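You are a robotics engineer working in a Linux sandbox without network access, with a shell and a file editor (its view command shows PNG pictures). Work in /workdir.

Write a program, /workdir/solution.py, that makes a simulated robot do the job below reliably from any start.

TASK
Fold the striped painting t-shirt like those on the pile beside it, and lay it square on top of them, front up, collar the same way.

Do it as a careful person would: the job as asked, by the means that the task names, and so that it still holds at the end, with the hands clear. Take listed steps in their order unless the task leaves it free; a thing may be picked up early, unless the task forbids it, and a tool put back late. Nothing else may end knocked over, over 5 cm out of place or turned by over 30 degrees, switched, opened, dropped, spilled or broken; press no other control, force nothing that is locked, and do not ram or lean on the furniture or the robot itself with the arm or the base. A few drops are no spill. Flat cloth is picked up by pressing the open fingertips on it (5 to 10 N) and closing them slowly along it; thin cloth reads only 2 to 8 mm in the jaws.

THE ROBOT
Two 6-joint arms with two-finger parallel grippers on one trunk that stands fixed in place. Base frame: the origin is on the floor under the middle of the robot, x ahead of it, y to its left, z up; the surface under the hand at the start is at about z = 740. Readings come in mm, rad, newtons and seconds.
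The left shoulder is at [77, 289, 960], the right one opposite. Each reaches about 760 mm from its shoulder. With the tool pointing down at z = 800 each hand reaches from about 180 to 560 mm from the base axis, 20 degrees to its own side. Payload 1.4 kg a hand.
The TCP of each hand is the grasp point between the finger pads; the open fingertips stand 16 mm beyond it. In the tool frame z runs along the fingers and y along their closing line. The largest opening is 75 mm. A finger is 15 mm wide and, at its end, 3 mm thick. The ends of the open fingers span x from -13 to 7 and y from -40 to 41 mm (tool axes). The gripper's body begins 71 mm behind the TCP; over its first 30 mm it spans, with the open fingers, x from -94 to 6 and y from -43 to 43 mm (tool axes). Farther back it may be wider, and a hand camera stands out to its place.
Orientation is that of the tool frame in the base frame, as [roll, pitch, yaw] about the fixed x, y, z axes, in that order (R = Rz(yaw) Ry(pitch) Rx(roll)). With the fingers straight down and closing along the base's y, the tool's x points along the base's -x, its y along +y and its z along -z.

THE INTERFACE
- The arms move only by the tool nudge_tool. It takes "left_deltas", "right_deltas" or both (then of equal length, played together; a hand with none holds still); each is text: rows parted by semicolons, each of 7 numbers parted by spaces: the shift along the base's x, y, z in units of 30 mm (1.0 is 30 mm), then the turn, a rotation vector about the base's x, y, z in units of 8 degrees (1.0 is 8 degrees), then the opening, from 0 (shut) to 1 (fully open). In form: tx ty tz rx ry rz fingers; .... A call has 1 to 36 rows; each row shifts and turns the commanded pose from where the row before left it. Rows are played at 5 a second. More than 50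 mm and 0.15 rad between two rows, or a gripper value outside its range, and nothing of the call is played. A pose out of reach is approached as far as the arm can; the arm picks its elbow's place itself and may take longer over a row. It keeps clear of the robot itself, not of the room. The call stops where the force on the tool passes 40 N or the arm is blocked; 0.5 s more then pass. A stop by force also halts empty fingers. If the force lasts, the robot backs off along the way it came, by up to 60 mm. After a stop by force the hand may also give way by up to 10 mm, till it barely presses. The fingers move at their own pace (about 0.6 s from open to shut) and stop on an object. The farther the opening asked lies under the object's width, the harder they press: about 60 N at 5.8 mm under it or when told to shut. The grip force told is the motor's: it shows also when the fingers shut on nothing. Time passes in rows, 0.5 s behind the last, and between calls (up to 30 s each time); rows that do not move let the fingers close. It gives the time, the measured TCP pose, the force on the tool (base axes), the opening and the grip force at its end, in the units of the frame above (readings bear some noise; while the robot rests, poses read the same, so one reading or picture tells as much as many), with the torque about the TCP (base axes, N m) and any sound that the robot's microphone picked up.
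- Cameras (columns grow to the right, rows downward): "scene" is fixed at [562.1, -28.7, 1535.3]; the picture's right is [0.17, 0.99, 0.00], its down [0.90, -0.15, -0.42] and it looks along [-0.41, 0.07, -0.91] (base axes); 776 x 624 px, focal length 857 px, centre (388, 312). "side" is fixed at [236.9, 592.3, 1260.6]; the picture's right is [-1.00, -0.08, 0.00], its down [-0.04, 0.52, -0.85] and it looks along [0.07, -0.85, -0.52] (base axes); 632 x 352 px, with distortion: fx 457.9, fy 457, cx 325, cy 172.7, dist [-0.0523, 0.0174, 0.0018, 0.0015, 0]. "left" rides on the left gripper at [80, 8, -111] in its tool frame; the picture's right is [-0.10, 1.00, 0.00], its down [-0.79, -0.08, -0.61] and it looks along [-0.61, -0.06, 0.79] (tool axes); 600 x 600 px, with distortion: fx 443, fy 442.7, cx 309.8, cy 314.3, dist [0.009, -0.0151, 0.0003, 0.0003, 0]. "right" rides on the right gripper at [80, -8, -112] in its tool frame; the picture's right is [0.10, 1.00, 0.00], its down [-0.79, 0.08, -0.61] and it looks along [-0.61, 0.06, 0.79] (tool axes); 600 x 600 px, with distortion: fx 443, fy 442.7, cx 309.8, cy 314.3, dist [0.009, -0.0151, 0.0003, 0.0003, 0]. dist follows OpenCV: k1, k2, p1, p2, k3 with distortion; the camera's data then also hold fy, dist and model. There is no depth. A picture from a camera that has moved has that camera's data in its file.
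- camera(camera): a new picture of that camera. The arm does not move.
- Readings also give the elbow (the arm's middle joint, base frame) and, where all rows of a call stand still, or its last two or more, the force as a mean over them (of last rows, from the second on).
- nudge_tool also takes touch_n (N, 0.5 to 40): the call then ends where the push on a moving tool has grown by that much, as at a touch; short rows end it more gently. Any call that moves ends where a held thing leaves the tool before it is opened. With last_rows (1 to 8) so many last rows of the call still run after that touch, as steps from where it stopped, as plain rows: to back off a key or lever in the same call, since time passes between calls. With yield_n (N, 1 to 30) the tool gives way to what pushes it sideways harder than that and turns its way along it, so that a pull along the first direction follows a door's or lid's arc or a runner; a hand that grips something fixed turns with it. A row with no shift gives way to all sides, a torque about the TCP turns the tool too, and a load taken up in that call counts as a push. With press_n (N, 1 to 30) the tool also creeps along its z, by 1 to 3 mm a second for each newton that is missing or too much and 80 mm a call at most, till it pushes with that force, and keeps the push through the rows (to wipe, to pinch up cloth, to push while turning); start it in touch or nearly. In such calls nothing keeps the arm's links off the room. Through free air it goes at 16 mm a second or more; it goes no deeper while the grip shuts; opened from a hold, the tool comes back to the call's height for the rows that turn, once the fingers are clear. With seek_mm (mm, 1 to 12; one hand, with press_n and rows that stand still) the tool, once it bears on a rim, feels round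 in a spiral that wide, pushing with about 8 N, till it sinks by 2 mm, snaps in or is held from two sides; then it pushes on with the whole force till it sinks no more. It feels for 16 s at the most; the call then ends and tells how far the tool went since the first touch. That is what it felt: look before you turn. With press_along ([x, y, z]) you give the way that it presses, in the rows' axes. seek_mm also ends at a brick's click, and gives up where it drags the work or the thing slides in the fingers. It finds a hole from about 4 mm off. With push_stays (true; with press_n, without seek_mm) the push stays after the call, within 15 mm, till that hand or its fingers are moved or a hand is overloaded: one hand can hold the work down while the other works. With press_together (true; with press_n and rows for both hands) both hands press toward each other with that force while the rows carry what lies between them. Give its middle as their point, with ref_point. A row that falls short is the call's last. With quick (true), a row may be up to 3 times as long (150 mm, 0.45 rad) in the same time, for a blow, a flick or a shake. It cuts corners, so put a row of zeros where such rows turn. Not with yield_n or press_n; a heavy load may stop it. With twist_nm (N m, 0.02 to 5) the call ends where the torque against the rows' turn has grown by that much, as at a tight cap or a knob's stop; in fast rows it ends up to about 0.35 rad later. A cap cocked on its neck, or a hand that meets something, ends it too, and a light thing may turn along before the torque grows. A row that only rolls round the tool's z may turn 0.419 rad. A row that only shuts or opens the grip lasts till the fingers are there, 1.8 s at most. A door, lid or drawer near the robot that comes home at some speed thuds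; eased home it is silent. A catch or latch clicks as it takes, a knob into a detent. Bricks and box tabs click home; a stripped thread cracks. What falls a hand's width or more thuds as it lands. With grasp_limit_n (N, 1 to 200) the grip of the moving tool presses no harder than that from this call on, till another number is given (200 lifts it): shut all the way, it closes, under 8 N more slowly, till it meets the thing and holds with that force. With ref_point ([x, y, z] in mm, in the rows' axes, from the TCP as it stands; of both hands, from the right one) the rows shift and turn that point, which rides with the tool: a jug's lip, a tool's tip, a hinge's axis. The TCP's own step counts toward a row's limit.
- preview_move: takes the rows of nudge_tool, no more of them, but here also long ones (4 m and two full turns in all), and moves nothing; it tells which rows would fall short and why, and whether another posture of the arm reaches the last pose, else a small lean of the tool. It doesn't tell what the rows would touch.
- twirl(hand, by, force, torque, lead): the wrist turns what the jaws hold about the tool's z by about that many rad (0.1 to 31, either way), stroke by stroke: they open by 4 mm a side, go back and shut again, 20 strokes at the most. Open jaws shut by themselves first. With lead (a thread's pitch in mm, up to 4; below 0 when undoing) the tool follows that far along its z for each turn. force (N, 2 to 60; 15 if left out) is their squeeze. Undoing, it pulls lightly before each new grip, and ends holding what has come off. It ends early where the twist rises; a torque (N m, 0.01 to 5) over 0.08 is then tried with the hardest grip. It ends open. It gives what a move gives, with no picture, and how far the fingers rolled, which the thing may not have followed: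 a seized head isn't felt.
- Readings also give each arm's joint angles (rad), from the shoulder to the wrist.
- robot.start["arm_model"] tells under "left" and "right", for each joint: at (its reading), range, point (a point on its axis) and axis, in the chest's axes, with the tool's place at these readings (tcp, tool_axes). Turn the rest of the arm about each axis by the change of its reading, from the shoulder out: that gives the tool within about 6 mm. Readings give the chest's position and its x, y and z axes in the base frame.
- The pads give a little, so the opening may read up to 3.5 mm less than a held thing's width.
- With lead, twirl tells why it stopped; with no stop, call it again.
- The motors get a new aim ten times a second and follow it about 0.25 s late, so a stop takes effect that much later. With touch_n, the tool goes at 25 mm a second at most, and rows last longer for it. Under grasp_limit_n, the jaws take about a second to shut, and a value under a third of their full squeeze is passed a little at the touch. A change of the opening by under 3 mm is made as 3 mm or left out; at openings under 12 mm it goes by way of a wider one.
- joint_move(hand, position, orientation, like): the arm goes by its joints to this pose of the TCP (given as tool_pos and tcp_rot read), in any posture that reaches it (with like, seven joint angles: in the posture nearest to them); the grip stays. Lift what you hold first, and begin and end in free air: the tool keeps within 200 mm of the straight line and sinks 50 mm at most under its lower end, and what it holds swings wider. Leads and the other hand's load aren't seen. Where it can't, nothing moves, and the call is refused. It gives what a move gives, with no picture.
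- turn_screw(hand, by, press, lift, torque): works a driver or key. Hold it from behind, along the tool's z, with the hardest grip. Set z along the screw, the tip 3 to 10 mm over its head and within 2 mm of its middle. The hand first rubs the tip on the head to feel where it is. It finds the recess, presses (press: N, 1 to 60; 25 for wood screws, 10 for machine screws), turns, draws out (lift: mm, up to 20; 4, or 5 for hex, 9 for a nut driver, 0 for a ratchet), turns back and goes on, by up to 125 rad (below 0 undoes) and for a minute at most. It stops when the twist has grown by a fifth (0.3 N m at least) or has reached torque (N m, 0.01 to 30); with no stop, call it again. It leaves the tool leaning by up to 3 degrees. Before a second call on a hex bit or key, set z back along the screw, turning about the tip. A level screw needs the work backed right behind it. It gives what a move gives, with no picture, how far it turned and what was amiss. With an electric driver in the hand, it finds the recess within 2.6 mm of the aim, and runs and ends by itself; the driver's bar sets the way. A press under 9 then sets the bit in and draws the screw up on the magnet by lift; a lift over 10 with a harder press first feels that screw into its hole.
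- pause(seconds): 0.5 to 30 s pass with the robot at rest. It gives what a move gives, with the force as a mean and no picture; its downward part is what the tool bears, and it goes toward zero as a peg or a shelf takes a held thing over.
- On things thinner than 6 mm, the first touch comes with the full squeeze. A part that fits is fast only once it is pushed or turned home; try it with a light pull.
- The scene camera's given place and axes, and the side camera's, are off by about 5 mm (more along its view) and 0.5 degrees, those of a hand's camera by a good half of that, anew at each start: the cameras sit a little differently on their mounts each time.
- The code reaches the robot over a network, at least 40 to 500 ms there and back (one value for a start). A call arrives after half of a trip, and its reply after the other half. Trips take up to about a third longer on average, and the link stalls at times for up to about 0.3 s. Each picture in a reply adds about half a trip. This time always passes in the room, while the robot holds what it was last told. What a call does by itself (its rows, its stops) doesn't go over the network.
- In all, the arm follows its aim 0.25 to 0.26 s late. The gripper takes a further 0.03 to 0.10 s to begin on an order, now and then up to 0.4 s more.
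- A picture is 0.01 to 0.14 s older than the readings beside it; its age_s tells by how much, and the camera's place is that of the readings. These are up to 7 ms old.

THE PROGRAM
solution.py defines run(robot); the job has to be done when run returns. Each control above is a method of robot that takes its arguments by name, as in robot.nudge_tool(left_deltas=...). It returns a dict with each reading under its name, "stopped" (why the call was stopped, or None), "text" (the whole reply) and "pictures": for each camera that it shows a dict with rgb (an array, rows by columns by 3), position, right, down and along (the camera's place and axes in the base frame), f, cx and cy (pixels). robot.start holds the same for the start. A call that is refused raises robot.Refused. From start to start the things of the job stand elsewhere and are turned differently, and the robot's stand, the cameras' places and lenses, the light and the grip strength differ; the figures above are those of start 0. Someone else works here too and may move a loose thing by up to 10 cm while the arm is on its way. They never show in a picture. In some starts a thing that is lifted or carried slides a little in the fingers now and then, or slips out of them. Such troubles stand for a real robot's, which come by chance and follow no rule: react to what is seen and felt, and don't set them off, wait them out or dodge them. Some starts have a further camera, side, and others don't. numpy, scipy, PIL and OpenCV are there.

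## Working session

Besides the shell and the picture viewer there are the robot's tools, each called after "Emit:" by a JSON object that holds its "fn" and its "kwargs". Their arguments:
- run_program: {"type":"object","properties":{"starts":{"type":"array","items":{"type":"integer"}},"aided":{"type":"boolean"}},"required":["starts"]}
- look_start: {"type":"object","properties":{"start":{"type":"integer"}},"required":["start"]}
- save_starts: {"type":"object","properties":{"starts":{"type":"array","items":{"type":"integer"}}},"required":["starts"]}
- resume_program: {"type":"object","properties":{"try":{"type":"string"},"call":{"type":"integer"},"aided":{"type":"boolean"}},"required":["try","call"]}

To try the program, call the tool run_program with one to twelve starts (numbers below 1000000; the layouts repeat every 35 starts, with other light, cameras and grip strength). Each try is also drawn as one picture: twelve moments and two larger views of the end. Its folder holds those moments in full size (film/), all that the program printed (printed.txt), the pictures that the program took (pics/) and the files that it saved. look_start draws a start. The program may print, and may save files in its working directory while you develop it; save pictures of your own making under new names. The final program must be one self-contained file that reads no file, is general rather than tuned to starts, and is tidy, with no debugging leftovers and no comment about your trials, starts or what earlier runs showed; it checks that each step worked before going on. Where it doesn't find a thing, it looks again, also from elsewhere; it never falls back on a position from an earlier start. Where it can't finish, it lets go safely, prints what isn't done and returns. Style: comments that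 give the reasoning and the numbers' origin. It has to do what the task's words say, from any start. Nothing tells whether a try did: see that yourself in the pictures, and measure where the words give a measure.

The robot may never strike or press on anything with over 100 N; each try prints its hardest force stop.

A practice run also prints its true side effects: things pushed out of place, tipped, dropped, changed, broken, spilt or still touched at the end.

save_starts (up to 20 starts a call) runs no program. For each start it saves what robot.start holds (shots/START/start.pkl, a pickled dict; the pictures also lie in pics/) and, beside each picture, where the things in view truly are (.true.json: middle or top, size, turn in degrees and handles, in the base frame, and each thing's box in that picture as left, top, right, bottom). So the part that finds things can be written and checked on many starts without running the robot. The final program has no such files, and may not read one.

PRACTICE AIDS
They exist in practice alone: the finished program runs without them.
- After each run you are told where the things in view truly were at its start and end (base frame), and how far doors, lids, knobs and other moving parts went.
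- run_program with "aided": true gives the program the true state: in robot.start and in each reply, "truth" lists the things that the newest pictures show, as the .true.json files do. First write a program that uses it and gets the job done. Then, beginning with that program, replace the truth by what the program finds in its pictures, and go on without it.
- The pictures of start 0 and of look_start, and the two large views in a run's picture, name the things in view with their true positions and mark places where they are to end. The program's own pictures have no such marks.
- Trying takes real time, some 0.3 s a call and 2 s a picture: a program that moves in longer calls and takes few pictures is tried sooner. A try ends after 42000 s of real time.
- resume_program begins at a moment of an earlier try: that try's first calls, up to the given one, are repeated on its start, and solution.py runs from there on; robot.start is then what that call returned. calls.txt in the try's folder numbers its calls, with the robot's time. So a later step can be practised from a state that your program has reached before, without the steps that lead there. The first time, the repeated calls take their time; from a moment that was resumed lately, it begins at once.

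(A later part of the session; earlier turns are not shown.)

```bash
cd /workdir; cat dev/a4.py; ls runs/031_start505 runs/031_start505/film runs/031_start505/pics
```

```text
"""Fold a t-shirt like those on the pile beside it, and lay it square on top of them.

1. The hand cameras find the flat shirt and the pile. The shirt's outline, seen in several
   postures, also tells how far each hand truly is from its readings.
2. Both hands lift the shirt by one fold line and lay it down face down, that side folded in.
3. They fold the other side in, which leaves a strip as wide as the pile.
4. Cloth stays square only between two hands, and the left one does not reach the pile. So
   the pile is slid in line with the strip.
5. The strip is drawn on to the pile by its shoulders and folded in half there. A finished
   packet would crumple where it is pinched, and leave its lowest layers behind.
6. The pile is slid back to where it stood.
"""
import contextlib
import re

import cv2
import numpy as np
from scipy.linalg import block_diag
from scipy.spatial.transform import Rotation
import os, time, pickle                                                                 #DEV
np.set_printoptions(suppress=True, precision=1, linewidth=200)                          #DEV
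SID = int(os.getcwd().split('start')[-1].split('_')[0]) if 'start' in os.getcwd() else -1   #DEV
def log(*a):                                                                            #DEV
    with open('log.txt', 'a') as f: print(*a, file=f)                                   #DEV

# Units: mm, degrees and newtons. Whatever comes in pairs is in the order left, right.
HANDS = ("left", "right")
LEFT, RIGHT, BOTH = 0, 1, slice(None)
TABLE = 740.0       # height of the table top, from the robot's description
TIP = 16.0          # the fingertips stand this far beyond the TCP
OPEN = 75.0         # largest opening of the jaws, as described
CALL_ROWS = 36      # most rows of one call
UP = np.array([0.0, 0.0, 1.0])


class Trouble(Exception):
    """A step did not work out; the message says what is wrong."""


def heading(angle):
    """Level unit vector at this angle from the base's x axis."""
    return np.array([np.cos(np.radians(angle)), np.sin(np.radians(angle))])


def angle_of(vector):
    """The reverse of heading."""
    return np.degrees(np.arctan2(vector[..., 1], vector[..., 0]))


def at(xy, z):
    """Level points lifted to the height z."""
    xy = np.asarray(xy, float)[..., :2]
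    return np.concatenate([xy, np.broadcast_to(z, xy.shape[:-1])[..., None]], -1)


def dot(a, b):
    return (a * b).sum(-1, keepdims=True)


def unit(vector):
    return vector / np.sqrt(dot(vector, vector))


def spin(vector):
    """Rotation matrices for an array of rotation vectors (rad)."""
    matrices = Rotation.from_rotvec(np.reshape(vector, (-1, 3))).as_matrix()
    return matrices.reshape(np.shape(vector) + (3,))


# --------------------------------------------------------------------------------------
# A model of the arms, to choose hand orientations that reach and that keep clear
# --------------------------------------------------------------------------------------

# The state of a hand is a row of ten numbers: the fingertips' place, three angles, the gap
# of the jaws and the force that it exerts. With yaw, pitch and roll at 0 the fingers point
# down and close along y. Pitch swings them forward, roll then swings them to the left.
XYZ, ANGLES, GAP, PUSH = slice(0, 3), slice(3, 6), 6, slice(7, 10)
FINGERS_DOWN = np.diag([-1.0, 1.0, -1.0])

BASES = np.array([[60.0, 300.0, 960.0], [60.0, -300.0, 960.0]])   # on the first joints' axes
UPPER_ARM, FOREARM = 264.0, 252.2
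STIFFNESS = np.array([75, 70, 70, 20, 20, 10.0])  # N m/rad, measured by pressing on the table

# Balls (x, y, z, radius; tool axes) round the fingers, the gripper's body and its camera,
# from the robot's description. The radii up the arm are judged from pictures.
TOOL_BALLS = np.array([
    [-3, 0, 8, 22], [-15, 0, -25, 30], [-10, 28, -50, 22], [-10, -28, -50, 22],
    [-12, 22, -85, 24], [-12, -22, -85, 24], [-76, 22, -85, 24], [-76, -22, -85, 24],
    [-44, 0, -125, 34], [35, 0, -125, 10], [86, 0, -118, 24]], float)
RADII = np.r_[TOOL_BALLS[:, 3], 38, 36, 44, 38, 36, 40, 56, 47, 42]
FINGER_BALLS, HAND_BALLS = 4, 14         # so many of them make the fingers, and the whole hand
STAND_FRONT, STAND_TOP = 155.0, 850.0    # edge of the platform that carries the arms


def tool_axes(angles):
    """Rotation matrices of the tool for an array of (yaw, pitch, roll)."""
    yaw, pitch, roll = np.reshape(angles, (-1, 3)).T
    turned = Rotation.from_euler("yxz", np.c_[-pitch, roll, yaw], degrees=True).as_matrix()
    return (turned @ FINGERS_DOWN).reshape(np.shape(angles) + (3,))


def posture(tcp, axes):
    """Inverse kinematics of both arms: a point on each joint's axis, those axes, and how
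    far the joints stay inside their ranges (rad). Lengths and ranges are those of
    robot.start["arm_model"]."""
    x, z = axes[..., 0], axes[..., 2]
    wrist = tcp - 166 * z - 44 * x
    out = unit((wrist - BASES) * [1, 1, 0])
    across = np.cross(UP, out)
    link = unit(z - dot(z, across) * across)
    wrist_axis = np.cross(link, across)
    shoulder, fore = BASES + 20 * out, wrist - 74 * link

    def tilt(vector):
        return np.arctan2(dot(vector, out), vector[..., 2:])

    span = np.sqrt(dot(fore - shoulder, fore - shoulder))
    cosine = (UPPER_ARM ** 2 + span ** 2 - FOREARM ** 2) / (2 * UPPER_ARM * span)
    q2 = tilt(fore - shoulder) - np.arccos(np.clip(cosine, -1, 1))
    elbow = shoulder + UPPER_ARM * (np.sin(q2) * out + np.cos(q2) * UP)
    q3 = (tilt(fore - elbow) - q2 + 1.243) % (2 * np.pi) - 1
    q4 = (tilt(link) - q2 - q3 + np.pi) % (2 * np.pi) - np.pi
    q5 = np.arcsin(dot(z, across))
    q6 = np.arctan2(dot(np.cross(wrist_axis, x), z), -dot(wrist_axis, x))
    slack = np.concatenate([2.0 - q2, q2 + 1.5, 2.85 - q3, 1.54 - abs(q4), 1.5 - abs(q5),
                            2.06 - abs(q6), (505 - span) / 100], -1)
    points = np.stack([BASES + 0 * out, shoulder, elbow, fore, wrist, wrist], -2)
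    return points, np.stack([UP + 0 * out, across, across, across, wrist_axis, z], -2), slack


def levers_of(tcp, axes):
    """The joints' axes, and how far the TCP moves (mm/rad) as each of them turns."""
    points, joint_axes, _ = posture(tcp, axes)
    return joint_axes, np.cross(joint_axes, tcp[..., None, :] - points)


# Each joint stands a little off its reading. The TCP is still read well in front of its own
# shoulder, and the worse the more the posture differs from this one.
HOME_LEVERS = levers_of(np.array([[430.0, 280, 850], [430.0, -280, 850]]),
                        np.array([FINGERS_DOWN] * 2))[1]


class Arms:
    """Plays paths of both hands, given as true fingertip places."""

    def __init__(self, robot):
        self.robot = robot
        self.reading = robot.start
        # What the readings miss, for each hand: six joint offsets (rad), a shift in base
        # axes, and a shift of the camera on its mount. They are found from pictures.
        self.errors = np.zeros((2, 12))
        self.holding = False
        self.resume(self.widths())

    def measured(self):
        """TCPs and tool axes as the motors tell them."""
        tcp = np.array([self.reading[hand + "_tool_pos"] for hand in HANDS], float)
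        angles = [self.reading[hand + "_tcp_rot"] for hand in HANDS]
        return tcp, Rotation.from_euler("xyz", angles).as_matrix()

    def widths(self):
        return np.array([self.reading[hand + "_width"] for hand in HANDS])

    def misreading(self, joint_axes, levers):
        """True less read turn and TCP. Pictures tell little of a plain shift in height."""
        offsets = self.errors[:, :6, None]
        shift = (offsets * (levers - HOME_LEVERS)).sum(-2) + at(self.errors[:, 6:9], 0)
        return (offsets * joint_axes).sum(-2), shift

    def pose(self):
        """True fingertip places and tool axes."""
        tcp, axes = self.measured()
        turn, shift = self.misreading(*levers_of(tcp, axes))
        axes = spin(turn) @ axes
        return tcp + shift + TIP * axes[..., 2], axes

    def resume(self, gaps):
        """Go on from where the hands are, as the robot does at the start and after a stop."""
        self.sent = self.measured()
        tips, axes = self.pose()
        pitch, roll, yaw = Rotation.from_matrix(axes @ FINGERS_DOWN).as_euler("yxz", degrees=True).T
        self.state = np.c_[tips, yaw, -pitch, roll, np.clip(gaps, 0, OPEN), 0 * tips]

    def command(self, states):
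        """The poses to ask for. The joints are springs, so a push is made by
        asking for the pose that they will give way from under just that force."""
        axes = tool_axes(states[..., ANGLES])
        tcp = states[..., XYZ] - TIP * axes[..., 2]
        joint_axes, levers = levers_of(tcp, axes)
        turn, shift = self.misreading(joint_axes, levers)
        tip_levers = levers + np.cross(joint_axes, TIP * axes[..., None, :, 2])
        give = dot(tip_levers / 1000, states[..., None, PUSH]) / STIFFNESS[:, None]
        return (tcp - shift + (give * levers).sum(-2),
                spin((give * joint_axes).sum(-2) - turn) @ axes)

    def clearances(self, states):
        """Room left at the joint limits (0.01 rad), and to the platform, the table and the
        other arm (mm)."""
        tcp, axes = self.command(states)
        points, joint_axes, slack = posture(tcp, axes)
        shoulder, elbow, fore, wrist = (points[..., k, :] for k in (1, 2, 3, 4))
        bulge = np.cross(unit(fore - elbow), joint_axes[..., 1, :])   # the forearm is bowed
        links = [wrist, wrist + 66 * joint_axes[..., 4, :], fore]
        links += [fore + k * ((elbow - fore) / 4 + 15 * bulge) for k in (1, 2, 3)]
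        links += [elbow + k * (shoulder - elbow) / 4 for k in (0, 1, 2)]
        tool = tcp[..., None, :] + TOOL_BALLS[:, :3] @ np.swapaxes(axes, -1, -2)
        balls = np.concatenate([tool, np.stack(links, -2)], -2)
        apart = balls[..., LEFT, :, None, :] - balls[..., RIGHT, None, :, :]
        between = (np.sqrt((apart ** 2).sum(-1)) - RADII[:, None] - RADII).min(-1)
        hand, body = balls[..., :HAND_BALLS, :], TOOL_BALLS[FINGER_BALLS:]
        ahead, above = hand[..., 0] - STAND_FRONT, hand[..., 2] - STAND_TOP
        stand = np.where((ahead > 0) & (above > 0), np.hypot(ahead, above),
                         np.maximum(ahead, above)) - RADII[:HAND_BALLS]
        upward = tool_axes(states[..., ANGLES])[..., 2, :]
        table = states[..., 2:3] - TABLE + upward @ (body[:, :3] - TIP * UP).T - body[:, 3]
        flat = states.shape[:-2] + (-1,)
        return 100 * slack.reshape(flat), stand.reshape(flat), table.reshape(flat), between

    def ease(self, path, tied=True, spare=0):
        """Turn the hands along a path as little and as smoothly as reach and clearance
        allow (Gauss-Newton). A tied path goes on from the present state; one that is not
        is turned all alike."""
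        count = len(path)
        # Open or pressing fingers near the table keep their yaw, and above all their roll.
        low = (path[..., 2] < TABLE + 20) & (path[..., GAP] > 0) | (path[..., PUSH] @ UP < 0)
        weights = np.where(low[..., None], [10.0, 1.0, 400.0], 1.0)
        steps = (np.eye(count) - np.eye(count, k=-1))[0 if tied else 1:]
        stay = np.diag(weights.ravel()) + np.kron(steps.T @ steps, np.eye(6)) * (6 if tied else 1e4)
        probes = np.r_[np.zeros((1, 6)), np.eye(6) / 2].reshape(7, 1, 2, 3)

        def shortfalls(changes, parting):
            trial = np.repeat(path[None], len(changes), 0)
            trial[..., ANGLES] += changes
            # The margins cover the centimetre by which the soft arms miss their aim.
            margins = (8, 12 + spare, 14, 16 + spare)
            rooms = zip(self.clearances(trial), margins, (14, 7, 7, parting))
            return np.concatenate([weight * np.maximum(margin - room, 0)
                                   for room, margin, weight in rooms], -1)

        change = np.zeros(count * 6)
        # Reach comes first: the arms are parted only once both have a sensible posture.
        for parting in (0, 0, 0, 0.5, 1, 2) + (4,) * 14:
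            lack = shortfalls(change.reshape(count, 2, 3) + probes, parting)
            slope = (2 * (lack[1:] - lack[0])).transpose(1, 0, 2)
            normal = stay + block_diag(*(slope @ slope.transpose(0, 2, 1)))
            step = np.linalg.solve(normal, stay @ change + (slope @ lack[0, ..., None]).ravel())
            trials = change - np.outer([1, 0.5, 0.2, 0.05], np.clip(step, -15, 15))
            costs = (shortfalls(trials.reshape(-1, count, 2, 3), parting) ** 2).sum((1, 2))
            change = trials[np.argmin(costs + (trials @ stay * trials).sum(1))]
        eased = path.copy()
        eased[..., ANGLES] += change.reshape(count, 2, 3)
        return eased

    def plan(self, goals):
        """States, one for each row, from the present one through the goals. A row turns by
        8 degrees at most."""
        path = [self.state]
        for goal, step, rows in goals:
            way = np.nan_to_num(goal - path[-1])
            rows = max(rows, np.linalg.norm(way[:, XYZ], axis=1).max() / step,
                       np.linalg.norm(way[:, ANGLES], axis=1).max() / 8)
            rows = int(np.ceil(rows))
            path += list(path[-1] + way * np.linspace(1 / rows, 1, rows)[:, None, None])
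        return np.array(path[1:])

    def rows_for(self, path, split=True):
        """A path as rows of nudge_tool (row, hand, 7 numbers), and each row's place in it."""
        rows, places = [], []
        tcp, axes = self.sent
        for place, (goal_tcp, goal_axes) in enumerate(zip(*self.command(path))):
            shift = goal_tcp - tcp
            turn = Rotation.from_matrix(goal_axes @ np.swapaxes(axes, 1, 2)).as_rotvec()
            # A row may be 50 mm and 0.15 rad long; its units are 30 mm and 8 degrees.
            parts = 1 + split * int(max(np.linalg.norm(shift, axis=1).max() / 49.5,
                                        np.linalg.norm(turn, axis=1).max() / 0.148))
            rows += [np.c_[shift / 30 / parts, np.degrees(turn) / 8 / parts,
                           np.clip(path[place, :, GAP] / OPEN, 0, 1)]] * parts
            places += [place] * parts
            tcp, axes = goal_tcp, goal_axes
        return np.array(rows), places

    def objection(self, path):
        """Whether a path would fall short. Where room is tight, the robot's preview decides."""
        _, stand, _, between = self.clearances(path)
        if min(stand.min(), between.min()) > 40:
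            return False
        # The preview takes long rows, but no more of them than a move does.
        sparse, _ = self.rows_for(path[::-1 - len(path) // CALL_ROWS][::-1], split=False)
        text = self.robot.preview_move(**as_text(sparse))["text"]
        if "fall short" in text: log('   PREVIEW', text[:300])                           #DEV
        return "fall short" in text

    def move(self, *goals, tag=''):
        """Go through the goals. Each time the robot finds the way too tight, beforehand or
        on the way, the rest is eased again with more room to spare."""
        path, spare = self.plan(goals), 0
        for _ in range(7):
            eased = self.ease(path, spare=spare)
            if spare < 20 and self.objection(eased):
                spare += 11
                continue
            rooms = [r.min(-1) for r in self.clearances(eased)]; self.tag = tag          #DEV
            bad = any(r.min() < m for r, m in zip(rooms, (2, 3, 5, 8)))                  #DEV
            log('!!' if bad else '..', tag, 'slack/stand/table/gap', np.array([r.min() for r in rooms]).round(), 'spare', spare, 'of', len(path), 'end', eased[-1][:, :6].round().ravel())  #DEV
            cut = self.play(eased)
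            if cut is None:
                return
            path = eased[min(cut + 1, len(path) - 1):]
            if "would meet" in self.reading["text"]:
                spare += 11
                if spare > 45:
                    break
        raise Trouble("a place is out of reach")

    def play(self, path):
        """Play a path. A row that falls short, or cloth that gives way between closing
        fingers, ends a call without harm: then the place where it ended is returned."""
        rows, places = self.rows_for(path)
        for first in range(0, len(rows), CALL_ROWS):
            t0 = time.time()                                                             #DEV
            self.reading = self.robot.nudge_tool(**as_text(rows[first:first + CALL_ROWS]))
            r = self.reading; ex = [l for l in r['text'].split('\n') if l and not l.startswith(('time_s', 'left_', 'right_', 'chest', 'left joints', 'right joints', 'stops so', 'truth'))]  #DEV
            log('[%s] rows %d t=%.1f real %.0f' % (self.tag, len(rows[first:first + 36]), r['time_s'], time.time() - t0), 'STOPPED ' + r['stopped'] if r['stopped'] else '', ex or '')   #DEV
            stopped = self.reading["stopped"] or ""
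            end = re.search(r"(?:stopped in|out of reach.*?) row (\d+)",
                            stopped + self.reading["text"])
            if stopped or end:
                cut = places[min(first + int(end[1]), len(rows)) - 1] if end else 0
                self.resume(path[cut, :, GAP])
                log('     CUT', cut, 'tips', self.pose()[0].ravel(), 'w', self.widths())   #DEV
                if stopped and "left the tool" not in stopped:
                    raise Trouble("a move was stopped: " + stopped)
                if not stopped and path[cut, :, PUSH].any():      # the push is still asked for
                    self.sent, self.state = self.command(path[cut]), path[cut]
            else:
                cut = None
            # Jaws that have lost the cloth read 0.0.
            if self.holding and self.widths().min() < 0.4:
                self.resume(0 * self.widths())
                raise Trouble("the shirt slipped out of the fingers")
            if cut is not None:
                return cut
        self.sent, self.state = self.command(path[-1]), path[-1]
        log('     off', (self.pose()[0] - self.state[:, XYZ]).ravel(), 'F', r['left_contact_force'], r['right_contact_force'], 'w', self.widths())   #DEV
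        return None


def as_text(rows):
    """Rows as the arguments of nudge_tool."""
    return {hand + "_deltas": ";".join(" ".join("%.4f" % x for x in row) for row in rows[:, k])
            for k, hand in enumerate(HANDS)}


def aim(tip=None, yaw=None, pitch=None, roll=None, gap=None, push=None, hand=BOTH,
        step=45.0, rows=1):
    """A goal for Arms.move. What is left out stays as it is. Step is the longest way of
    one row (0.2 s), and rows is the least number of them."""
    goal = np.full((2, 10), np.nan)
    for column, value in zip((XYZ, 3, 4, 5, GAP, PUSH), (tip, yaw, pitch, roll, gap, push)):
        if value is not None:
            goal[hand, column] = value
    return goal, step, rows


runs/031_start505:
calls.txt
film
film.png
log.txt
pics
printed.txt
solution.py
top01.pkl
top01_cal.png
top02.pkl
top02_pile.png
top03.pkl
top03_cal.png
top04.pkl
top04_pile.png
top05.pkl
top05_shape.png
top06.pkl
top06_shape.png
top07.pkl
top07_pile.png
top08.pkl
top08_pile.png
top09.pkl
top09_pile.png
top10.pkl
top10_hem.png
top11.pkl
top11_done.png
top12.pkl
top12_pile.png
top13.pkl
top13_pile.png
top14.pkl
top14_pile.png

runs/031_start505/film:
00_0s.png
01_19s.png
02_33s.png
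03_51s.png
04_75s.png
05_94s.png
06_108s.png
07_129s.png
08_156s.png
09_191s.png
10_215s.png
11_254s.png

runs/031_start505/pics:
000_left.json
000_left.png
000_right.json
000_right.png
000_scene.json
000_scene.png
000_side.json
000_side.png
002_left.json
002_left.png
003_right.json
003_right.png
006_left.json
006_left.png
007_right.json
007_right.png
009_left.json
009_left.png
010_right.json
010_right.png
014_right.json
014_right.png
016_right.json
016_right.png
022_left.json
022_left.png
023_right.json
023_right.png
026_left.json
026_left.png
027_right.json
027_right.png
029_left.json
029_left.png
030_right.json
030_right.png
034_right.json
034_right.png
036_right.json
036_right.png
040_left.json
040_left.png
041_right.json
041_right.png
054_left.json
054_left.png
055_right.json
055_right.png
057_left.json
057_left.png
058_right.json
058_right.png
061_left.json
061_left.png
062_right.json
062_right.png
068_left.json
068_left.png
069_right.json
069_right.png
072_left.json
072_left.png
073_right.json
073_right.png
077_right.json
077_right.png
079_right.json
079_right.png
095_right.json
095_right.png
098_right.json
098_right.png
119_right.json
119_right.png
121_right.json
121_right.png
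125_left.json
125_left.png
126_right.json
126_right.png
131_right.json
131_right.png
142_right.json
142_right.png
144_right.json
144_right.png
146_right.json
146_right.png
149_right.json
149_right.png
151_right.json
151_right.png
173_right.json
173_right.png
175_right.json
175_right.png
189_right.json
189_right.png
191_right.json
191_right.png
```

```bash
cd /workdir; sed -n 240,410p dev/f16.py
```

```text
    allows. Friction holds the soft arms back by a twentieth of the way."""
    lines = [placed([(a, side) for a in range(28, 300, 4)], pose) for side in (135, -135)]
    spots = np.array([line[np.argmax(line[:, 0] + shift[0] > inner)] for line in lines])
    ends, low = spots + 1.05 * shift, TABLE + 7
    log('    SLIDE', shift, spots.ravel())                                               #DEV
    arms.move(aim(at(spots + [40, 0], 860), [-10, 10], -20, 0, 50), aim(at(spots, low + 20)),
              aim(at(spots, low), push=-5 * UP, rows=3), aim(), aim(at(ends, low), step=10), aim(),
              aim(at(ends, low + 20), push=0, rows=3), aim(at(ends + [70, 0], 880)), tag='slide')
    if DRY: TRUE[:2] += shift                                                            #DEV


def lay_down(length, drag):
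    """(way, height) of the hands that lay a hanging cloth flat. It hangs as a chain whose
    pull is the friction (0.5) of the part that lies, and is dragged a little to stay taut."""
    part = np.array([0.06, 0.15, 0.26, 0.38, 0.5, 0.66])
    pull, hanging = 0.5 * part * length, (1 - part) * length
    way = part * length + pull * np.arcsinh(hanging / pull) + drag * np.minimum(1, 2 * part)
    return zip(way, np.hypot(hanging, pull) - pull)


def trail(length, lift):
    """How far the end of a dragged strip trails the hands that hold it at the lift. It
    hangs as that chain does, with a friction of 0.6; its stiffness adds 32 mm."""
    hanging = np.arange(50, length - 5)
    pull = 0.6 * (length - hanging)
    return np.interp(lift, np.hypot(hanging, pull) - pull,
                     length - hanging + pull * np.arcsinh(hanging / pull)) + 32


# --------------------------------------------------------------------------------------
# Moving the pile
# --------------------------------------------------------------------------------------

TURN_Y = -205.0       # the pile is turned here, as far right as the left hand reaches it
# The fingertips push on the lower shirt, which bears the rest: at half its height, and
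# 11 mm inside its outline, since the rounded edge gives no hold.
PILE_FOOT, PILE_INSET = TABLE + 11, 11.0


def skim(arms, legs):
    """Go close above the table, in legs of one or more goals. The arms sag by anything up to
    a centimetre, while the tips have only 6 mm each way between digging into the table and
    riding over the lower shirt. So each leg is raised by what the readings show the last
    one to lack. The first leg is in free air; the left tips are raised little beyond what
    that one asks, since they would take the edge of the shirt up with them. Returns how far
    a further leg would be raised."""
    lift, most = np.zeros((2, 10)), None
    for goals in legs:
        arms.move(*[(goal + lift, step, rows) for goal, step, rows in goals], tag='skim')
        log('    SKIM want', goals[-1][0][:, 2], 'lift', lift[:, 2], 'tips', arms.pose()[0].ravel())    #DEV
        lack = np.nan_to_num(goals[-1][0][:, 2] - arms.pose()[0][:, 2])
        most = [lack[LEFT] + 2, 14] if most is None else most
        lift[:, 2] = np.clip(lift[:, 2] + lack, -8, most)
    return lift[:, 2]


def push_pile(arms, pile, goal):
    """The right hand pushes the pile sideways with both fingers, whose tips lead. Their
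    face is 7 mm from the TCP."""
    way = np.sign(goal[1] - pile[1])

    def spot(pose, room, z, **more):
        tip = placed((3, -way * (pile[4] / 2 - PILE_INSET + 7 + room)), pose)
        return aim(at(tip, z), pose[2] - 90 * way, hand=RIGHT, **more)

    arms.move(spot(pile, 45, 900, pitch=0, roll=0, gap=OPEN), spot(pile, 40, 810, pitch=-15),
              spot(pile, 40, PILE_FOOT + 5, rows=3), tag='to push')
    poses = np.linspace(pile, goal, 2 + int(abs(goal[1] - pile[1]) / 50))
    lift = skim(arms, [[spot(pile, 20, PILE_FOOT + 5, step=10)]]
                + [[spot(pose, 0, PILE_FOOT, step=18)] for pose in poses])[RIGHT]
    arms.move(spot(goal, 35, PILE_FOOT + lift + 12, step=20), spot(goal, 45, 880), tag='pushed')
    FAKE['pile'] = np.array(goal)                                                        #DEV


def carry_pile(arms, poses, squeeze):
    """Both hands clamp the pile by its sides and slide it through the poses. The left wrist
    cannot turn the upright side of its fingers to the pile. Their other sides slope by 30
    degrees, so that hand leans further than that, for its tips to lead. As the pile turns,
    it leans a little more, which keeps its wrist off the right arm."""
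    def sides(pose, room, z, squeeze=0, **more):
        left, right = pose[4] / 2 - PILE_INSET + room + np.array([3, 7])
        push = np.outer([-squeeze, squeeze], at(heading(pose[2] + 90), 0))
        return aim(at(placed([(0, left), (0, -right)], pose), z),
                   pose[2] - np.array([172, 90]), [0, -12], [40 + pose[2] / 30, 0], [0, OPEN],
                   push, **more)

    first, last = poses[0], poses[-1]
    # A pose every 6 degrees keeps the hands on their circle round the pile's middle.
    between = [a + (b - a) * part for a, b in zip(poses, poses[1:])
               for part in np.linspace(0, 1, 2 + int(abs(b - a)[2] / 6))[1:]]
    arms.move(sides(first, 52, 900), sides(first, 38, 810), sides(first, 38, PILE_FOOT + 5, rows=3),
              tag='to clamp')
    # Under the squeeze the left hand is apt to ride up and the right one to sag.
    foot = PILE_FOOT + np.array([-2, 1])
    closing = [[sides(first, 19, PILE_FOOT + 5, step=10)], [sides(first, 0, foot, step=10)],
               [sides(first, 0, foot, squeeze, rows=3)]]
    sliding = [[sides(pose, 0, foot, squeeze, step=14) for pose in leg]
               for leg in np.array_split(between, 1 + len(between) // 6)]
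    foot = foot + skim(arms, closing + sliding)
    # The pile's friction holds the soft arms back; the readings tell by how much.
    lag = at(arms.state[:, XYZ] - arms.pose()[0], 0)
    arms.move(aim(arms.state[:, XYZ] + lag, rows=2), aim(), tag='lag')
    pics(arms, 'scene', 'side'); truth('turned')                                         #DEV
    arms.move(sides(last, 0, foot, rows=3), sides(last, 34, foot + 3, step=12),
              sides(last, 42, 810), sides(last, 52, 890), tag='unclamp')
    FAKE['pile'] = np.array(last)                                                        #DEV


# --------------------------------------------------------------------------------------
# The job
# --------------------------------------------------------------------------------------

class Job:
    """The steps in their order. Each looks for itself, so that it can be tried again."""

    def __init__(self, robot):
        self.arms = Arms(robot)
        self.pile = None      # where the pile was last seen
        self.home = None      # where it stood before it was moved
        self.frame = None     # where the first fold is laid: (x, y) at the collar, and angle
        self.strip = None     # the shirt's shape with both sides folded in
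        self.region = None    # the map's cells that it takes, while it lies beside the pile
        self.inner = None     # the least x at which fingers press on the table

    def attempt(self, step, tries=3):
        """Try a step till it works, letting go after each failure. A picture that lacks
        what is measured in it is such a failure too."""
        for _ in range(tries):
            try:
                return step()
            except (Trouble, self.arms.robot.Refused, ValueError, IndexError) as trouble:
                log('TROUBLE', step.__name__, repr(trouble)); pics(self.arms, 'scene', 'side', 'left', 'right')   #DEV
                reason = str(trouble)
                let_go(self.arms)
        raise Trouble(reason)

    def grips(self, pose):
        """Two points of the right fold line, each 33 mm from its end: cloth that hangs farther
        beyond a grip curls under. The fold comes to lie a few millimetres outside them."""
        return placed([(33, 4 - self.pile[4] / 2), (398, 11 - self.pile[4] / 2)], pose)

    def place_shirt(self):
        """Find both things, and slide the shirt till the hands reach its right fold line."""
        for _ in range(3):
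            pose, views = find_shirt(self.arms)
            self.pile = find_pile(self.arms, filled(placed(SHIRT, pose)), self.pile)
            pile = placed(FOLDED * self.pile[3:], self.pile)
            if self.frame is None:
                # The table is taken to end 45 mm short of the nearest thing on it. The near
                # sleeve will reach 300 mm from the fold. Below x = 218 a hand would meet the
                # platform. The fold is laid askew, which brings its collar nearer.
                edge = min(placed(SHIRT, pose)[:, 0].min(), pile[:, 0].min()) - 45
                self.inner = max(218, edge + 20)
                self.frame = np.array([max(537, edge + 315), -12, -13])
            shifts = np.moveaxis(np.mgrid[-140:141:4, -140:141:4], 0, -1).reshape(-1, 2)
            near, far = (grip + shifts - BASES[RIGHT, :2] for grip in self.grips(pose))
            room = placed(SHIRT, pose)[:, 1].min() + shifts[:, 1] - pile[:, 1].max()
            # The right hand presses well up to 578 mm out. The left wrist must stay 80 mm
            # short of the right arm's plane, where that elbow is, and within its own reach.
            beyond = dot(near, heading(angle_of(far) + 90).T)[:, 0]
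            near_x, near_y = (near + BASES[RIGHT, :2]).T
            lack = np.maximum([np.hypot(*far.T) - 578, 3 * (80 - beyond), -160 - near_y,
                               5 * (self.inner - near_x), 5 * (15 - room)], 0)
            # Cloth follows well toward the hem; sideways it is more apt to ruck.
            shift = shifts[((lack ** 2).sum(0) + shifts ** 2 @ [0.02, 0.4]).argmin()]
            log('    PLACE', shift, 'lack', lack[:, (shifts == shift).all(1)].ravel())   #DEV
            if np.hypot(*shift) < 28:       # so little the hands make up for by leaning
                return pose, views
            slide_shirt(self.arms, pose, shift, self.inner)
        raise Trouble("the shirt stays out of reach")
```

```bash
cd /workdir; cat dev/s4.py; cat dev/mont.py dev/crop.py dev/endpic2.py
```

```text
# --------------------------------------------------------------------------------------
# Seeing: the hand cameras tell bare table from cloth
# --------------------------------------------------------------------------------------

# Half of the flat shirt's outline, as measured in pictures: (way from the hem to the
# collar, way from the middle line). Hem corner, armpit, cuff, shoulder seam, collar.
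HALF_SHIRT = [(0, 166), (264, 167), (248, 205), (336, 260), (346, 252), (408, 143),
              (438, 66), (451, 54), (436, 25)]
# The same for a folded one, from its middle, in parts of its length and width.
HALF_FOLDED = [(-0.49, 0.37), (-0.44, 0.455), (-0.26, 0.485), (0.40, 0.497), (0.46, 0.35),
               (0.50, 0.275), (0.455, 0.13)]
SHIRT, FOLDED = (np.array(half + [(a, -b) for a, b in half[::-1]], float)
                 for half in (HALF_SHIRT, HALF_FOLDED))
PILE_TOP = TABLE + 42       # two folded shirts of 21 mm
PILE_RIM = TABLE + 28       # the height at which the upper one is widest

# The map of the table: cells of 2 mm over all that the hands can see.
CELL, CORNER = 2.0, np.array([130.0, -720.0])
GRID = CORNER + CELL * np.moveaxis(np.mgrid[:330, :630], 0, -1)

# Usual sizes of a hand's errors (see Arms.errors); the wrist joints are the least exact.
ERROR_SIZES = np.r_[np.radians([0.7, 0.6, 0.6, 1.7, 1.3, 2.0]), 2.5, 2.5, 3.0, 2.5, 2.5, 2.5]


def disc(size):
    """A round brush, this many cells or pixels wide."""
    return cv2.getStructuringElement(cv2.MORPH_ELLIPSE, (size, size))


def placed(outline, pose):
    """An outline, or one point of it, laid on the table at the pose (x, y, angle)."""
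    return pose[:2] + np.asarray(outline) @ np.array([heading(pose[2]), heading(pose[2] + 90)])


def local(points, pose):
    """Points of the table in the axes of a pose: the reverse of placed."""
    return (points - pose[:2]) @ np.array([heading(pose[2]), heading(pose[2] + 90)]).T


class View:
    """A picture of a hand's camera, each pixel marked cloth (1), table (-1) or unknown (0)."""

    def __init__(self, hand, picture, tcps, axes, width):
        self.hand, self.tcp, self.axes = hand, tcps[hand], axes[hand]
        joint_axes, levers = levers_of(tcps, axes)
        self.joint_axes, self.levers = joint_axes[hand], (levers - HOME_LEVERS)[hand]
        self.offset = np.array(picture["position"], float) - self.tcp
        self.frame = np.array([picture[key] for key in ("right", "down", "along")], float)
        self.lens = (np.array([[picture["f"], 0, picture["cx"]],
                               [0, picture.get("fy", picture["f"]), picture["cy"]], [0, 0, 1.0]]),
                     np.array(picture.get("dist", [0] * 5), float))
        rgb = cv2.GaussianBlur(np.asarray(picture["rgb"])[..., :3].astype(np.float32), (0, 0), 1.2)
        light = rgb.sum(2)
        warmth = (rgb[..., 0] - rgb[..., 2]) / (light + 1)
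        free = ~self.own_gripper(light.shape, width)
        # Wood has a warmth of 0.2 to 0.35, the grey cloth about 0, its stripes less. Each
        # camera has its own cast, so the limit is put half way between the two it sees.
        wood = free & (warmth > 0.16)
        wood_warmth, wood_light = ((np.median(warmth[wood]), np.median(light[wood]))
                                   if wood.sum() > 2000 else (0.27, 0.8 * np.median(light[free])))
        grey = free & (light > 0.9 * wood_light) & (warmth < wood_warmth - 0.13)
        grey_warmth = np.median(warmth[grey]) if grey.sum() > 2000 else wood_warmth - 0.26
        wood = warmth > (wood_warmth + grey_warmth) / 2
        self.blueness = grey_warmth - warmth
        # The robot is as grey as the cloth but much darker; the stripes are dark but blue.
        cloth = ~wood & (light > np.where(self.blueness > 0.14, 0.25, 0.6) * wood_light)
        wood &= light > 0.15 * wood_light
        self.rgb = rgb                                                                   #DEV
        self.marks = (cloth.astype(np.float32) - wood) * free

    def rays(self, pixels):
        """Directions (camera axes) of an array of (column, row)."""
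        flat = cv2.undistortPoints(np.float32(pixels).reshape(-1, 1, 2), *self.lens)[:, 0]
        return np.c_[flat, np.ones(len(flat))]

    def own_gripper(self, shape, width):
        """Pixels that may show the hand itself: its outline in the plane of the fingers,
        with a margin."""
        rows, columns = np.mgrid[:shape[0]:4, :shape[1]:4]
        rays = self.rays(np.dstack([columns, rows])) @ self.frame @ self.axes
        eye = self.offset @ self.axes
        _, y, z = (eye + rays * (-eye[0] / np.minimum(rays[:, :1], -0.01))).T
        finger = (z < 42) & (abs(abs(y) - width / 2 - 5) < np.interp(z, [-50, 0, 42], [38, 17, 11]))
        hidden = (finger | (z < -50)).reshape(rows.shape)
        return np.kron(hidden, np.ones((4, 4), bool))[:shape[0], :shape[1]]

    def camera(self, errors):
        """The camera's true place and axes."""
        offsets, shift, mount = np.split(errors[self.hand], [6, 9])
        turn, tcp = spin(offsets @ self.joint_axes), self.tcp + offsets @ self.levers + shift
        return tcp + turn @ (self.offset + self.axes @ mount), self.frame @ turn.T

    def edge_rays(self):
        """Rays through some hundred pixels where cloth borders on table."""
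        table = cv2.morphologyEx(np.uint8(self.marks < 0), cv2.MORPH_OPEN, disc(5))
        cloth = cv2.morphologyEx(np.uint8(self.marks > 0), cv2.MORPH_CLOSE, disc(5))
        known = cv2.erode(cv2.morphologyEx(table | cloth, cv2.MORPH_CLOSE, disc(5)), disc(9))
        rows, columns = np.nonzero(cv2.morphologyEx(table, cv2.MORPH_GRADIENT, disc(3)) & known)
        picked = np.random.default_rng(0).permutation(len(rows))[:300]
        return self.rays(np.c_[columns, rows][picked]) if len(picked) else np.zeros((0, 3))

    def on_level(self, rays, errors, z):
        """Where rays meet the level z."""
        place, frame = self.camera(errors)
        rays = rays @ frame
        return (place + rays * (z - place[2]) / np.minimum(rays[:, 2:], -0.05))[:, :2]

    def from_above(self, image, errors, z):
        """An image of this view drawn on the map, as if all of it lay at the height z."""
        place, frame = self.camera(errors)
        x, y, depth = np.moveaxis(np.float32((at(GRID, z) - place) @ frame.T), -1, 0)
        x, y = x / np.maximum(depth, 1), y / np.maximum(depth, 1)
        (matrix, (k1, k2, *_)), radius = self.lens, x * x + y * y
        scale = np.where((depth > 1) & (radius < 1.2), 1 + radius * (k1 + radius * k2), 1e4)
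        return cv2.remap(np.float32(image), np.float32(matrix[0, 2] + matrix[0, 0] * x * scale),
                         np.float32(matrix[1, 2] + matrix[1, 1] * y * scale), cv2.INTER_LINEAR)


def table_map(views, errors, z):
    """Marks of the map's cells at the height z. A cell through which a view sees the table
    is empty: that takes off what a thick edge hides. Views flatter than 45 degrees are
    inexact, so they only fill the gaps."""
    def merged(marks):
        return np.float32(np.where(marks.min(0) < -0.01, -1, marks.max(0) > 0.01))

    marks = np.array([view.from_above(view.marks, errors, z) for view in views])
    eyes = [view.camera(errors)[0] for view in views]
    steep = merged(marks * [np.linalg.norm(GRID - eye[:2], axis=2) < eye[2] - z for eye in eyes])
    return np.where(steep != 0, steep, merged(marks))


def search(marks, outline, angles):
    """The pose at which an outline fits the map best, to about a centimetre."""
    coarse = cv2.resize(marks, None, fx=1 / 3, fy=1 / 3, interpolation=cv2.INTER_AREA)
    cell, middle = 3 * CELL, outline.mean(0)
    half = int(np.linalg.norm(outline - middle, axis=1).max() / cell) + 6
    coarse = np.pad(coarse, half)
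    best = (-np.inf, None)
    for angle in angles:
        corners = placed(outline - middle, np.array([0, 0, angle])) / cell + half
        inside = cv2.fillPoly(np.zeros((2 * half + 1,) * 2, np.float32),
                              [np.int32(np.round(corners[:, ::-1]))], 1)
        # Cloth counts inside the outline, and table in a band round it.
        scores = cv2.matchTemplate(coarse, 2 * inside - cv2.dilate(inside, disc(9)), cv2.TM_CCORR)
        centre = CORNER + CELL + cell * np.array(np.unravel_index(scores.argmax(), scores.shape))
        if scores.max() > best[0]:
            best = (scores.max(), np.r_[placed(-middle, np.r_[centre, angle]), angle])
    return best[1]


def off_outline(points, outline):
    """Distance of points from an outline that runs clockwise; below 0 inside."""
    sides = np.roll(outline, -1, 0) - outline
    away = points[:, None] - outline
    away = away - sides * np.clip(dot(away, sides) / dot(sides, sides), 0, 1)
    nearest = dot(away, away)[..., 0].argmin(1)
    away, sides = away[np.arange(len(points)), nearest], sides[nearest]
    return np.hypot(*away.T) * np.sign(sides[:, 0] * away[:, 1] - sides[:, 1] * away[:, 0])


def robust_fit(misses, guess, usual, sizes):
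    """Gauss-Newton on misses(x) (mm), heeding ever less those that are far off. x is
    expected to lie within about its sizes of its usual value."""
    x = np.array(guess, float)
    for limit in (30, 20, 14, 10, 7, 5, 4, 3, 3, 3, 3):
        miss = misses(x)
        slopes = np.array([misses(x + step) - miss for step in np.diag(sizes / 200)]).T * 200
        # Neighbouring edge pixels share their errors, so each counts as 4 mm uncertain.
        weights = 1 / (1 + (miss / limit) ** 2) ** 2 / max(4, limit) ** 2
        normal = slopes.T @ (slopes * weights[:, None]) + np.eye(len(x))
        x -= sizes * np.linalg.solve(normal, slopes.T @ (weights * miss) + (x - usual) / sizes)
    return x


def fit_shirt(views, pose, errors):
    """The flat shirt's pose and both hands' errors, from its outline in all the views."""
    rays = [view.edge_rays() for view in views]

    def misses(x):
        trial = x[3:].reshape(2, -1)
        points = [view.on_level(ray, trial, TABLE + 2) for view, ray in zip(views, rays)]
        return off_outline(np.concatenate(points), placed(SHIRT, x[:3]))

    x = robust_fit(misses, np.r_[pose, errors.ravel()], np.r_[pose, 0 * errors.ravel()],
                   np.r_[50, 50, 20, ERROR_SIZES, ERROR_SIZES])
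    return x[:3], x[3:].reshape(2, -1)


def fit_pile(views, errors, guess, z):
    """Middle, angle, length and width of the pile, from the edges near a guess at these."""
    points = np.concatenate([view.on_level(view.edge_rays(), errors, z) for view in views])
    points = points[abs(off_outline(points, placed(FOLDED * guess[3:], guess))) < 30]
    return robust_fit(lambda x: off_outline(points, placed(FOLDED * x[3:], x)), guess, guess,
                      np.array([50, 50, 20, 5, 5.0]))


def filled(outline):
    """The map's cells inside an outline."""
    corners = np.int32(np.round((outline - CORNER) / CELL * 8))[:, ::-1]
    return cv2.fillPoly(np.zeros(GRID.shape[:2], np.uint8), [corners], 1, shift=3)


def agreement(marks, region):
    """In bands 6 to 16 mm inside and outside a region's edge: the share of the cells that
    are known, and the share of these that show cloth inside and table outside. A few
    cells alone cannot outweigh what is expected."""
    inner = cv2.erode(region, disc(7)) - cv2.erode(region, disc(17))
    outer = cv2.dilate(region, disc(17)) - cv2.dilate(region, disc(7))
    votes = np.r_[marks[inner > 0], -marks[outer > 0]]
    return (votes != 0).mean(), ((votes > 0).sum() + 100) / ((votes != 0).sum() + 100)


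def striped(views, errors, z, outline):
    """How blue the cloth inside an outline is, on average."""
    inside, blue, cloth = filled(outline) > 0, 0, 1
    for view in views:
        blue += view.from_above(view.blueness * (view.marks > 0), errors, z)[inside].sum()
        cloth += view.from_above(view.marks > 0, errors, z)[inside].sum()
    return blue / cloth


def cloth_region(marks, seed):
    """The piece of cloth at the seed point, without specks and with its paint spots filled."""
    cloth = cv2.morphologyEx(np.uint8(marks > 0), cv2.MORPH_CLOSE, disc(3))
    outlines = cv2.findContours(cv2.morphologyEx(cloth, cv2.MORPH_OPEN, disc(3)),
                                cv2.RETR_EXTERNAL, cv2.CHAIN_APPROX_SIMPLE)[0]
    cell = tuple(float(k) for k in (seed - CORNER)[::-1] / CELL)
    best = max(outlines, key=lambda line: cv2.pointPolygonTest(line, cell, True), default=None)
    return cv2.drawContours(0 * cloth, [best], 0, 1, -1) if best is not None else 0 * cloth


class Shape:
    """The partly folded shirt from above. Its own axes go by the first fold, its far edge:
    across, away from the robot, and along, to the left."""

    def __init__(self, region, angle):
        self.region = region
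        for _ in range(2):
            self.turn_to(angle)
            stations = np.arange(self.ends[0] + 60, self.ends[1] - 30, 8)
            far = [self.sides(along)[1] for along in stations]
            angle -= np.degrees(np.arctan(np.polyfit(stations, far, 1)[0]))
        self.turn_to(angle)

    def turn_to(self, angle):
        """Set its own axes, and its cells and its two ends in these."""
        self.angle, self.axes = angle, np.array([heading(angle), heading(angle + 90)])
        self.across, self.along = self.axes
        self.points = GRID[self.region > 0] @ self.axes.T
        self.ends = np.array([self.points[:, 1].min(), self.points[:, 1].max()])

    def sides(self, along):
        """The near and the far edge at this place along the shirt."""
        across = self.points[abs(self.points[:, 1] - along) < 12, 0]
        return np.array([across.min(), across.max()])

    def edge(self, near, inward):
        """Where a line that runs inward through a point near the outline meets the cloth."""
        line = near + np.arange(-12, 40)[:, None] * inward
        rows, columns = np.int32(np.round((line - CORNER) / CELL)).T
        return line[self.region[rows, columns].argmax()]

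    def widths(self):
        """Its width at five places from the shoulders to the hem."""
        return np.array([np.ptp(self.sides(along))
                         for along in np.linspace(self.ends[0] + 50, self.ends[1] - 25, 5)])

    def corners(self, end):
        """The near and the far corner at the right (0) or left (1) end, in its own axes.
        Corners are rounded, so the side is taken 60 mm and the end 14 mm away from them."""
        outward = 2 * end - 1
        sides = self.sides(self.ends[end] - 60 * outward)
        lines = [self.points[abs(self.points[:, 0] - x) < 5, 1] for x in sides + [14, -14]]
        return np.c_[sides, [line.max() if end else line.min() for line in lines]]


import cv2, numpy as np, sys
def mont(files,out,cols=4,w=480):
    ims=[]
    for f in files:
        im=cv2.imread(f) if isinstance(f,str) else f
        h=int(im.shape[0]*w/im.shape[1]); im=cv2.resize(im,(w,h),interpolation=cv2.INTER_AREA)
        if isinstance(f,str): cv2.putText(im,f[-28:],(3,12),0,0.4,(0,255,255),1)
        ims.append(im)
    H=max(i.shape[0] for i in ims)
    rows=(len(ims)+cols-1)//cols
    M=np.zeros((rows*H,cols*w,3),np.uint8)
    for k,i in enumerate(ims): M[k//cols*H:k//cols*H+i.shape[0],k%cols*w:(k%cols+1)*w]=i
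    cv2.imwrite(out,M)
if __name__=='__main__':
    mont(sys.argv[4:],sys.argv[1],int(sys.argv[2]),int(sys.argv[3]))
import cv2, numpy as np, sys, glob
# crop.py OUT cols x0,x1,y0,y1 scale files ; top maps are x up,y left; CORNER=(130,-720), 660x1260
out, cols = sys.argv[1], int(sys.argv[2]); x0,x1,y0,y1 = map(int, sys.argv[3].split(',')); sc=float(sys.argv[4])
ims=[]
for f in sys.argv[5:]:
    im=cv2.imread(f); H,W=im.shape[:2]
    r0,r1=H-(x1-130),H-(x0-130); c0,c1=W-(y1+720),W-(y0+720)
    c=im[max(r0,0):r1,max(c0,0):c1].copy(); c=cv2.resize(c,None,fx=sc,fy=sc,interpolation=cv2.INTER_AREA if sc<1 else cv2.INTER_CUBIC)
    for x in range((x0//100+1)*100,x1,100): cv2.line(c,(0,int((x1-x)*sc)),(8,int((x1-x)*sc)),(0,255,255),1); cv2.putText(c,str(x),(10,int((x1-x)*sc)+4),0,.35,(0,255,255),1)
    for y in range((y0//100+1)*100,y1,100): cv2.line(c,(int((y1-y)*sc),c.shape[0]-8),(int((y1-y)*sc),c.shape[0]),(0,255,255),1); cv2.putText(c,str(y),(int((y1-y)*sc)-10,c.shape[0]-10),0,.35,(0,255,255),1)
    cv2.putText(c,f.replace('runs/',''),(40,12),0,.4,(0,255,255),1); ims.append(c)
h,w=ims[0].shape[:2]; rows=(len(ims)+cols-1)//cols
M=np.zeros((rows*h,cols*w,3),np.uint8)
for k,i in enumerate(ims): M[k//cols*h:k//cols*h+i.shape[0],k%cols*w:k%cols*w+i.shape[1]]=i
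cv2.imwrite(out,M)
"""endpic2.py RUNDIR... : top view of the finished stack from the last two right-hand pictures (tidy builds)"""
import sys,glob,os,json,cv2,numpy as np
ims=[]
for d in sys.argv[1:]:
    F=sorted(glob.glob(d+'/pics/*_right.png'))[-2:]; T=[]
    j=json.load(open(F[0][:-4]+'.json')); P=np.array(j['position']); mid=P[:2]+[-10,38]
    f=F[0]; K=np.array([[j['f'],0,j['cx']],[0,j['fy'],j['cy']],[0,0,1]]); R=np.array([j[k] for k in('right','down','along')])
    X,Y=np.meshgrid(mid[0]+160-np.arange(384)/1.2,mid[1]+150-np.arange(360)/1.2,indexing='ij')
    c=(np.dstack([X,Y,0*X+802])-P)@R.T; uv=c[...,:2]/c[...,2:]*[K[0,0],K[1,1]]+K[:2,2]
    t=cv2.remap(cv2.imread(f),np.float32(uv[...,0]),np.float32(uv[...,1]),cv2.INTER_CUBIC)
    cv2.putText(t,d[-12:],(4,14),0,0.45,(0,255,255),1); cv2.line(t,(10,374),(70,374),(0,255,255),2); cv2.putText(t,'50 mm',(75,378),0,0.4,(0,255,255),1); ims.append(t)
while len(ims)%4: ims.append(0*ims[0])
cv2.imwrite('/tmp/a.png',np.vstack([np.hstack(ims[i:i+4]) for i in range(0,len(ims),4)]))
```

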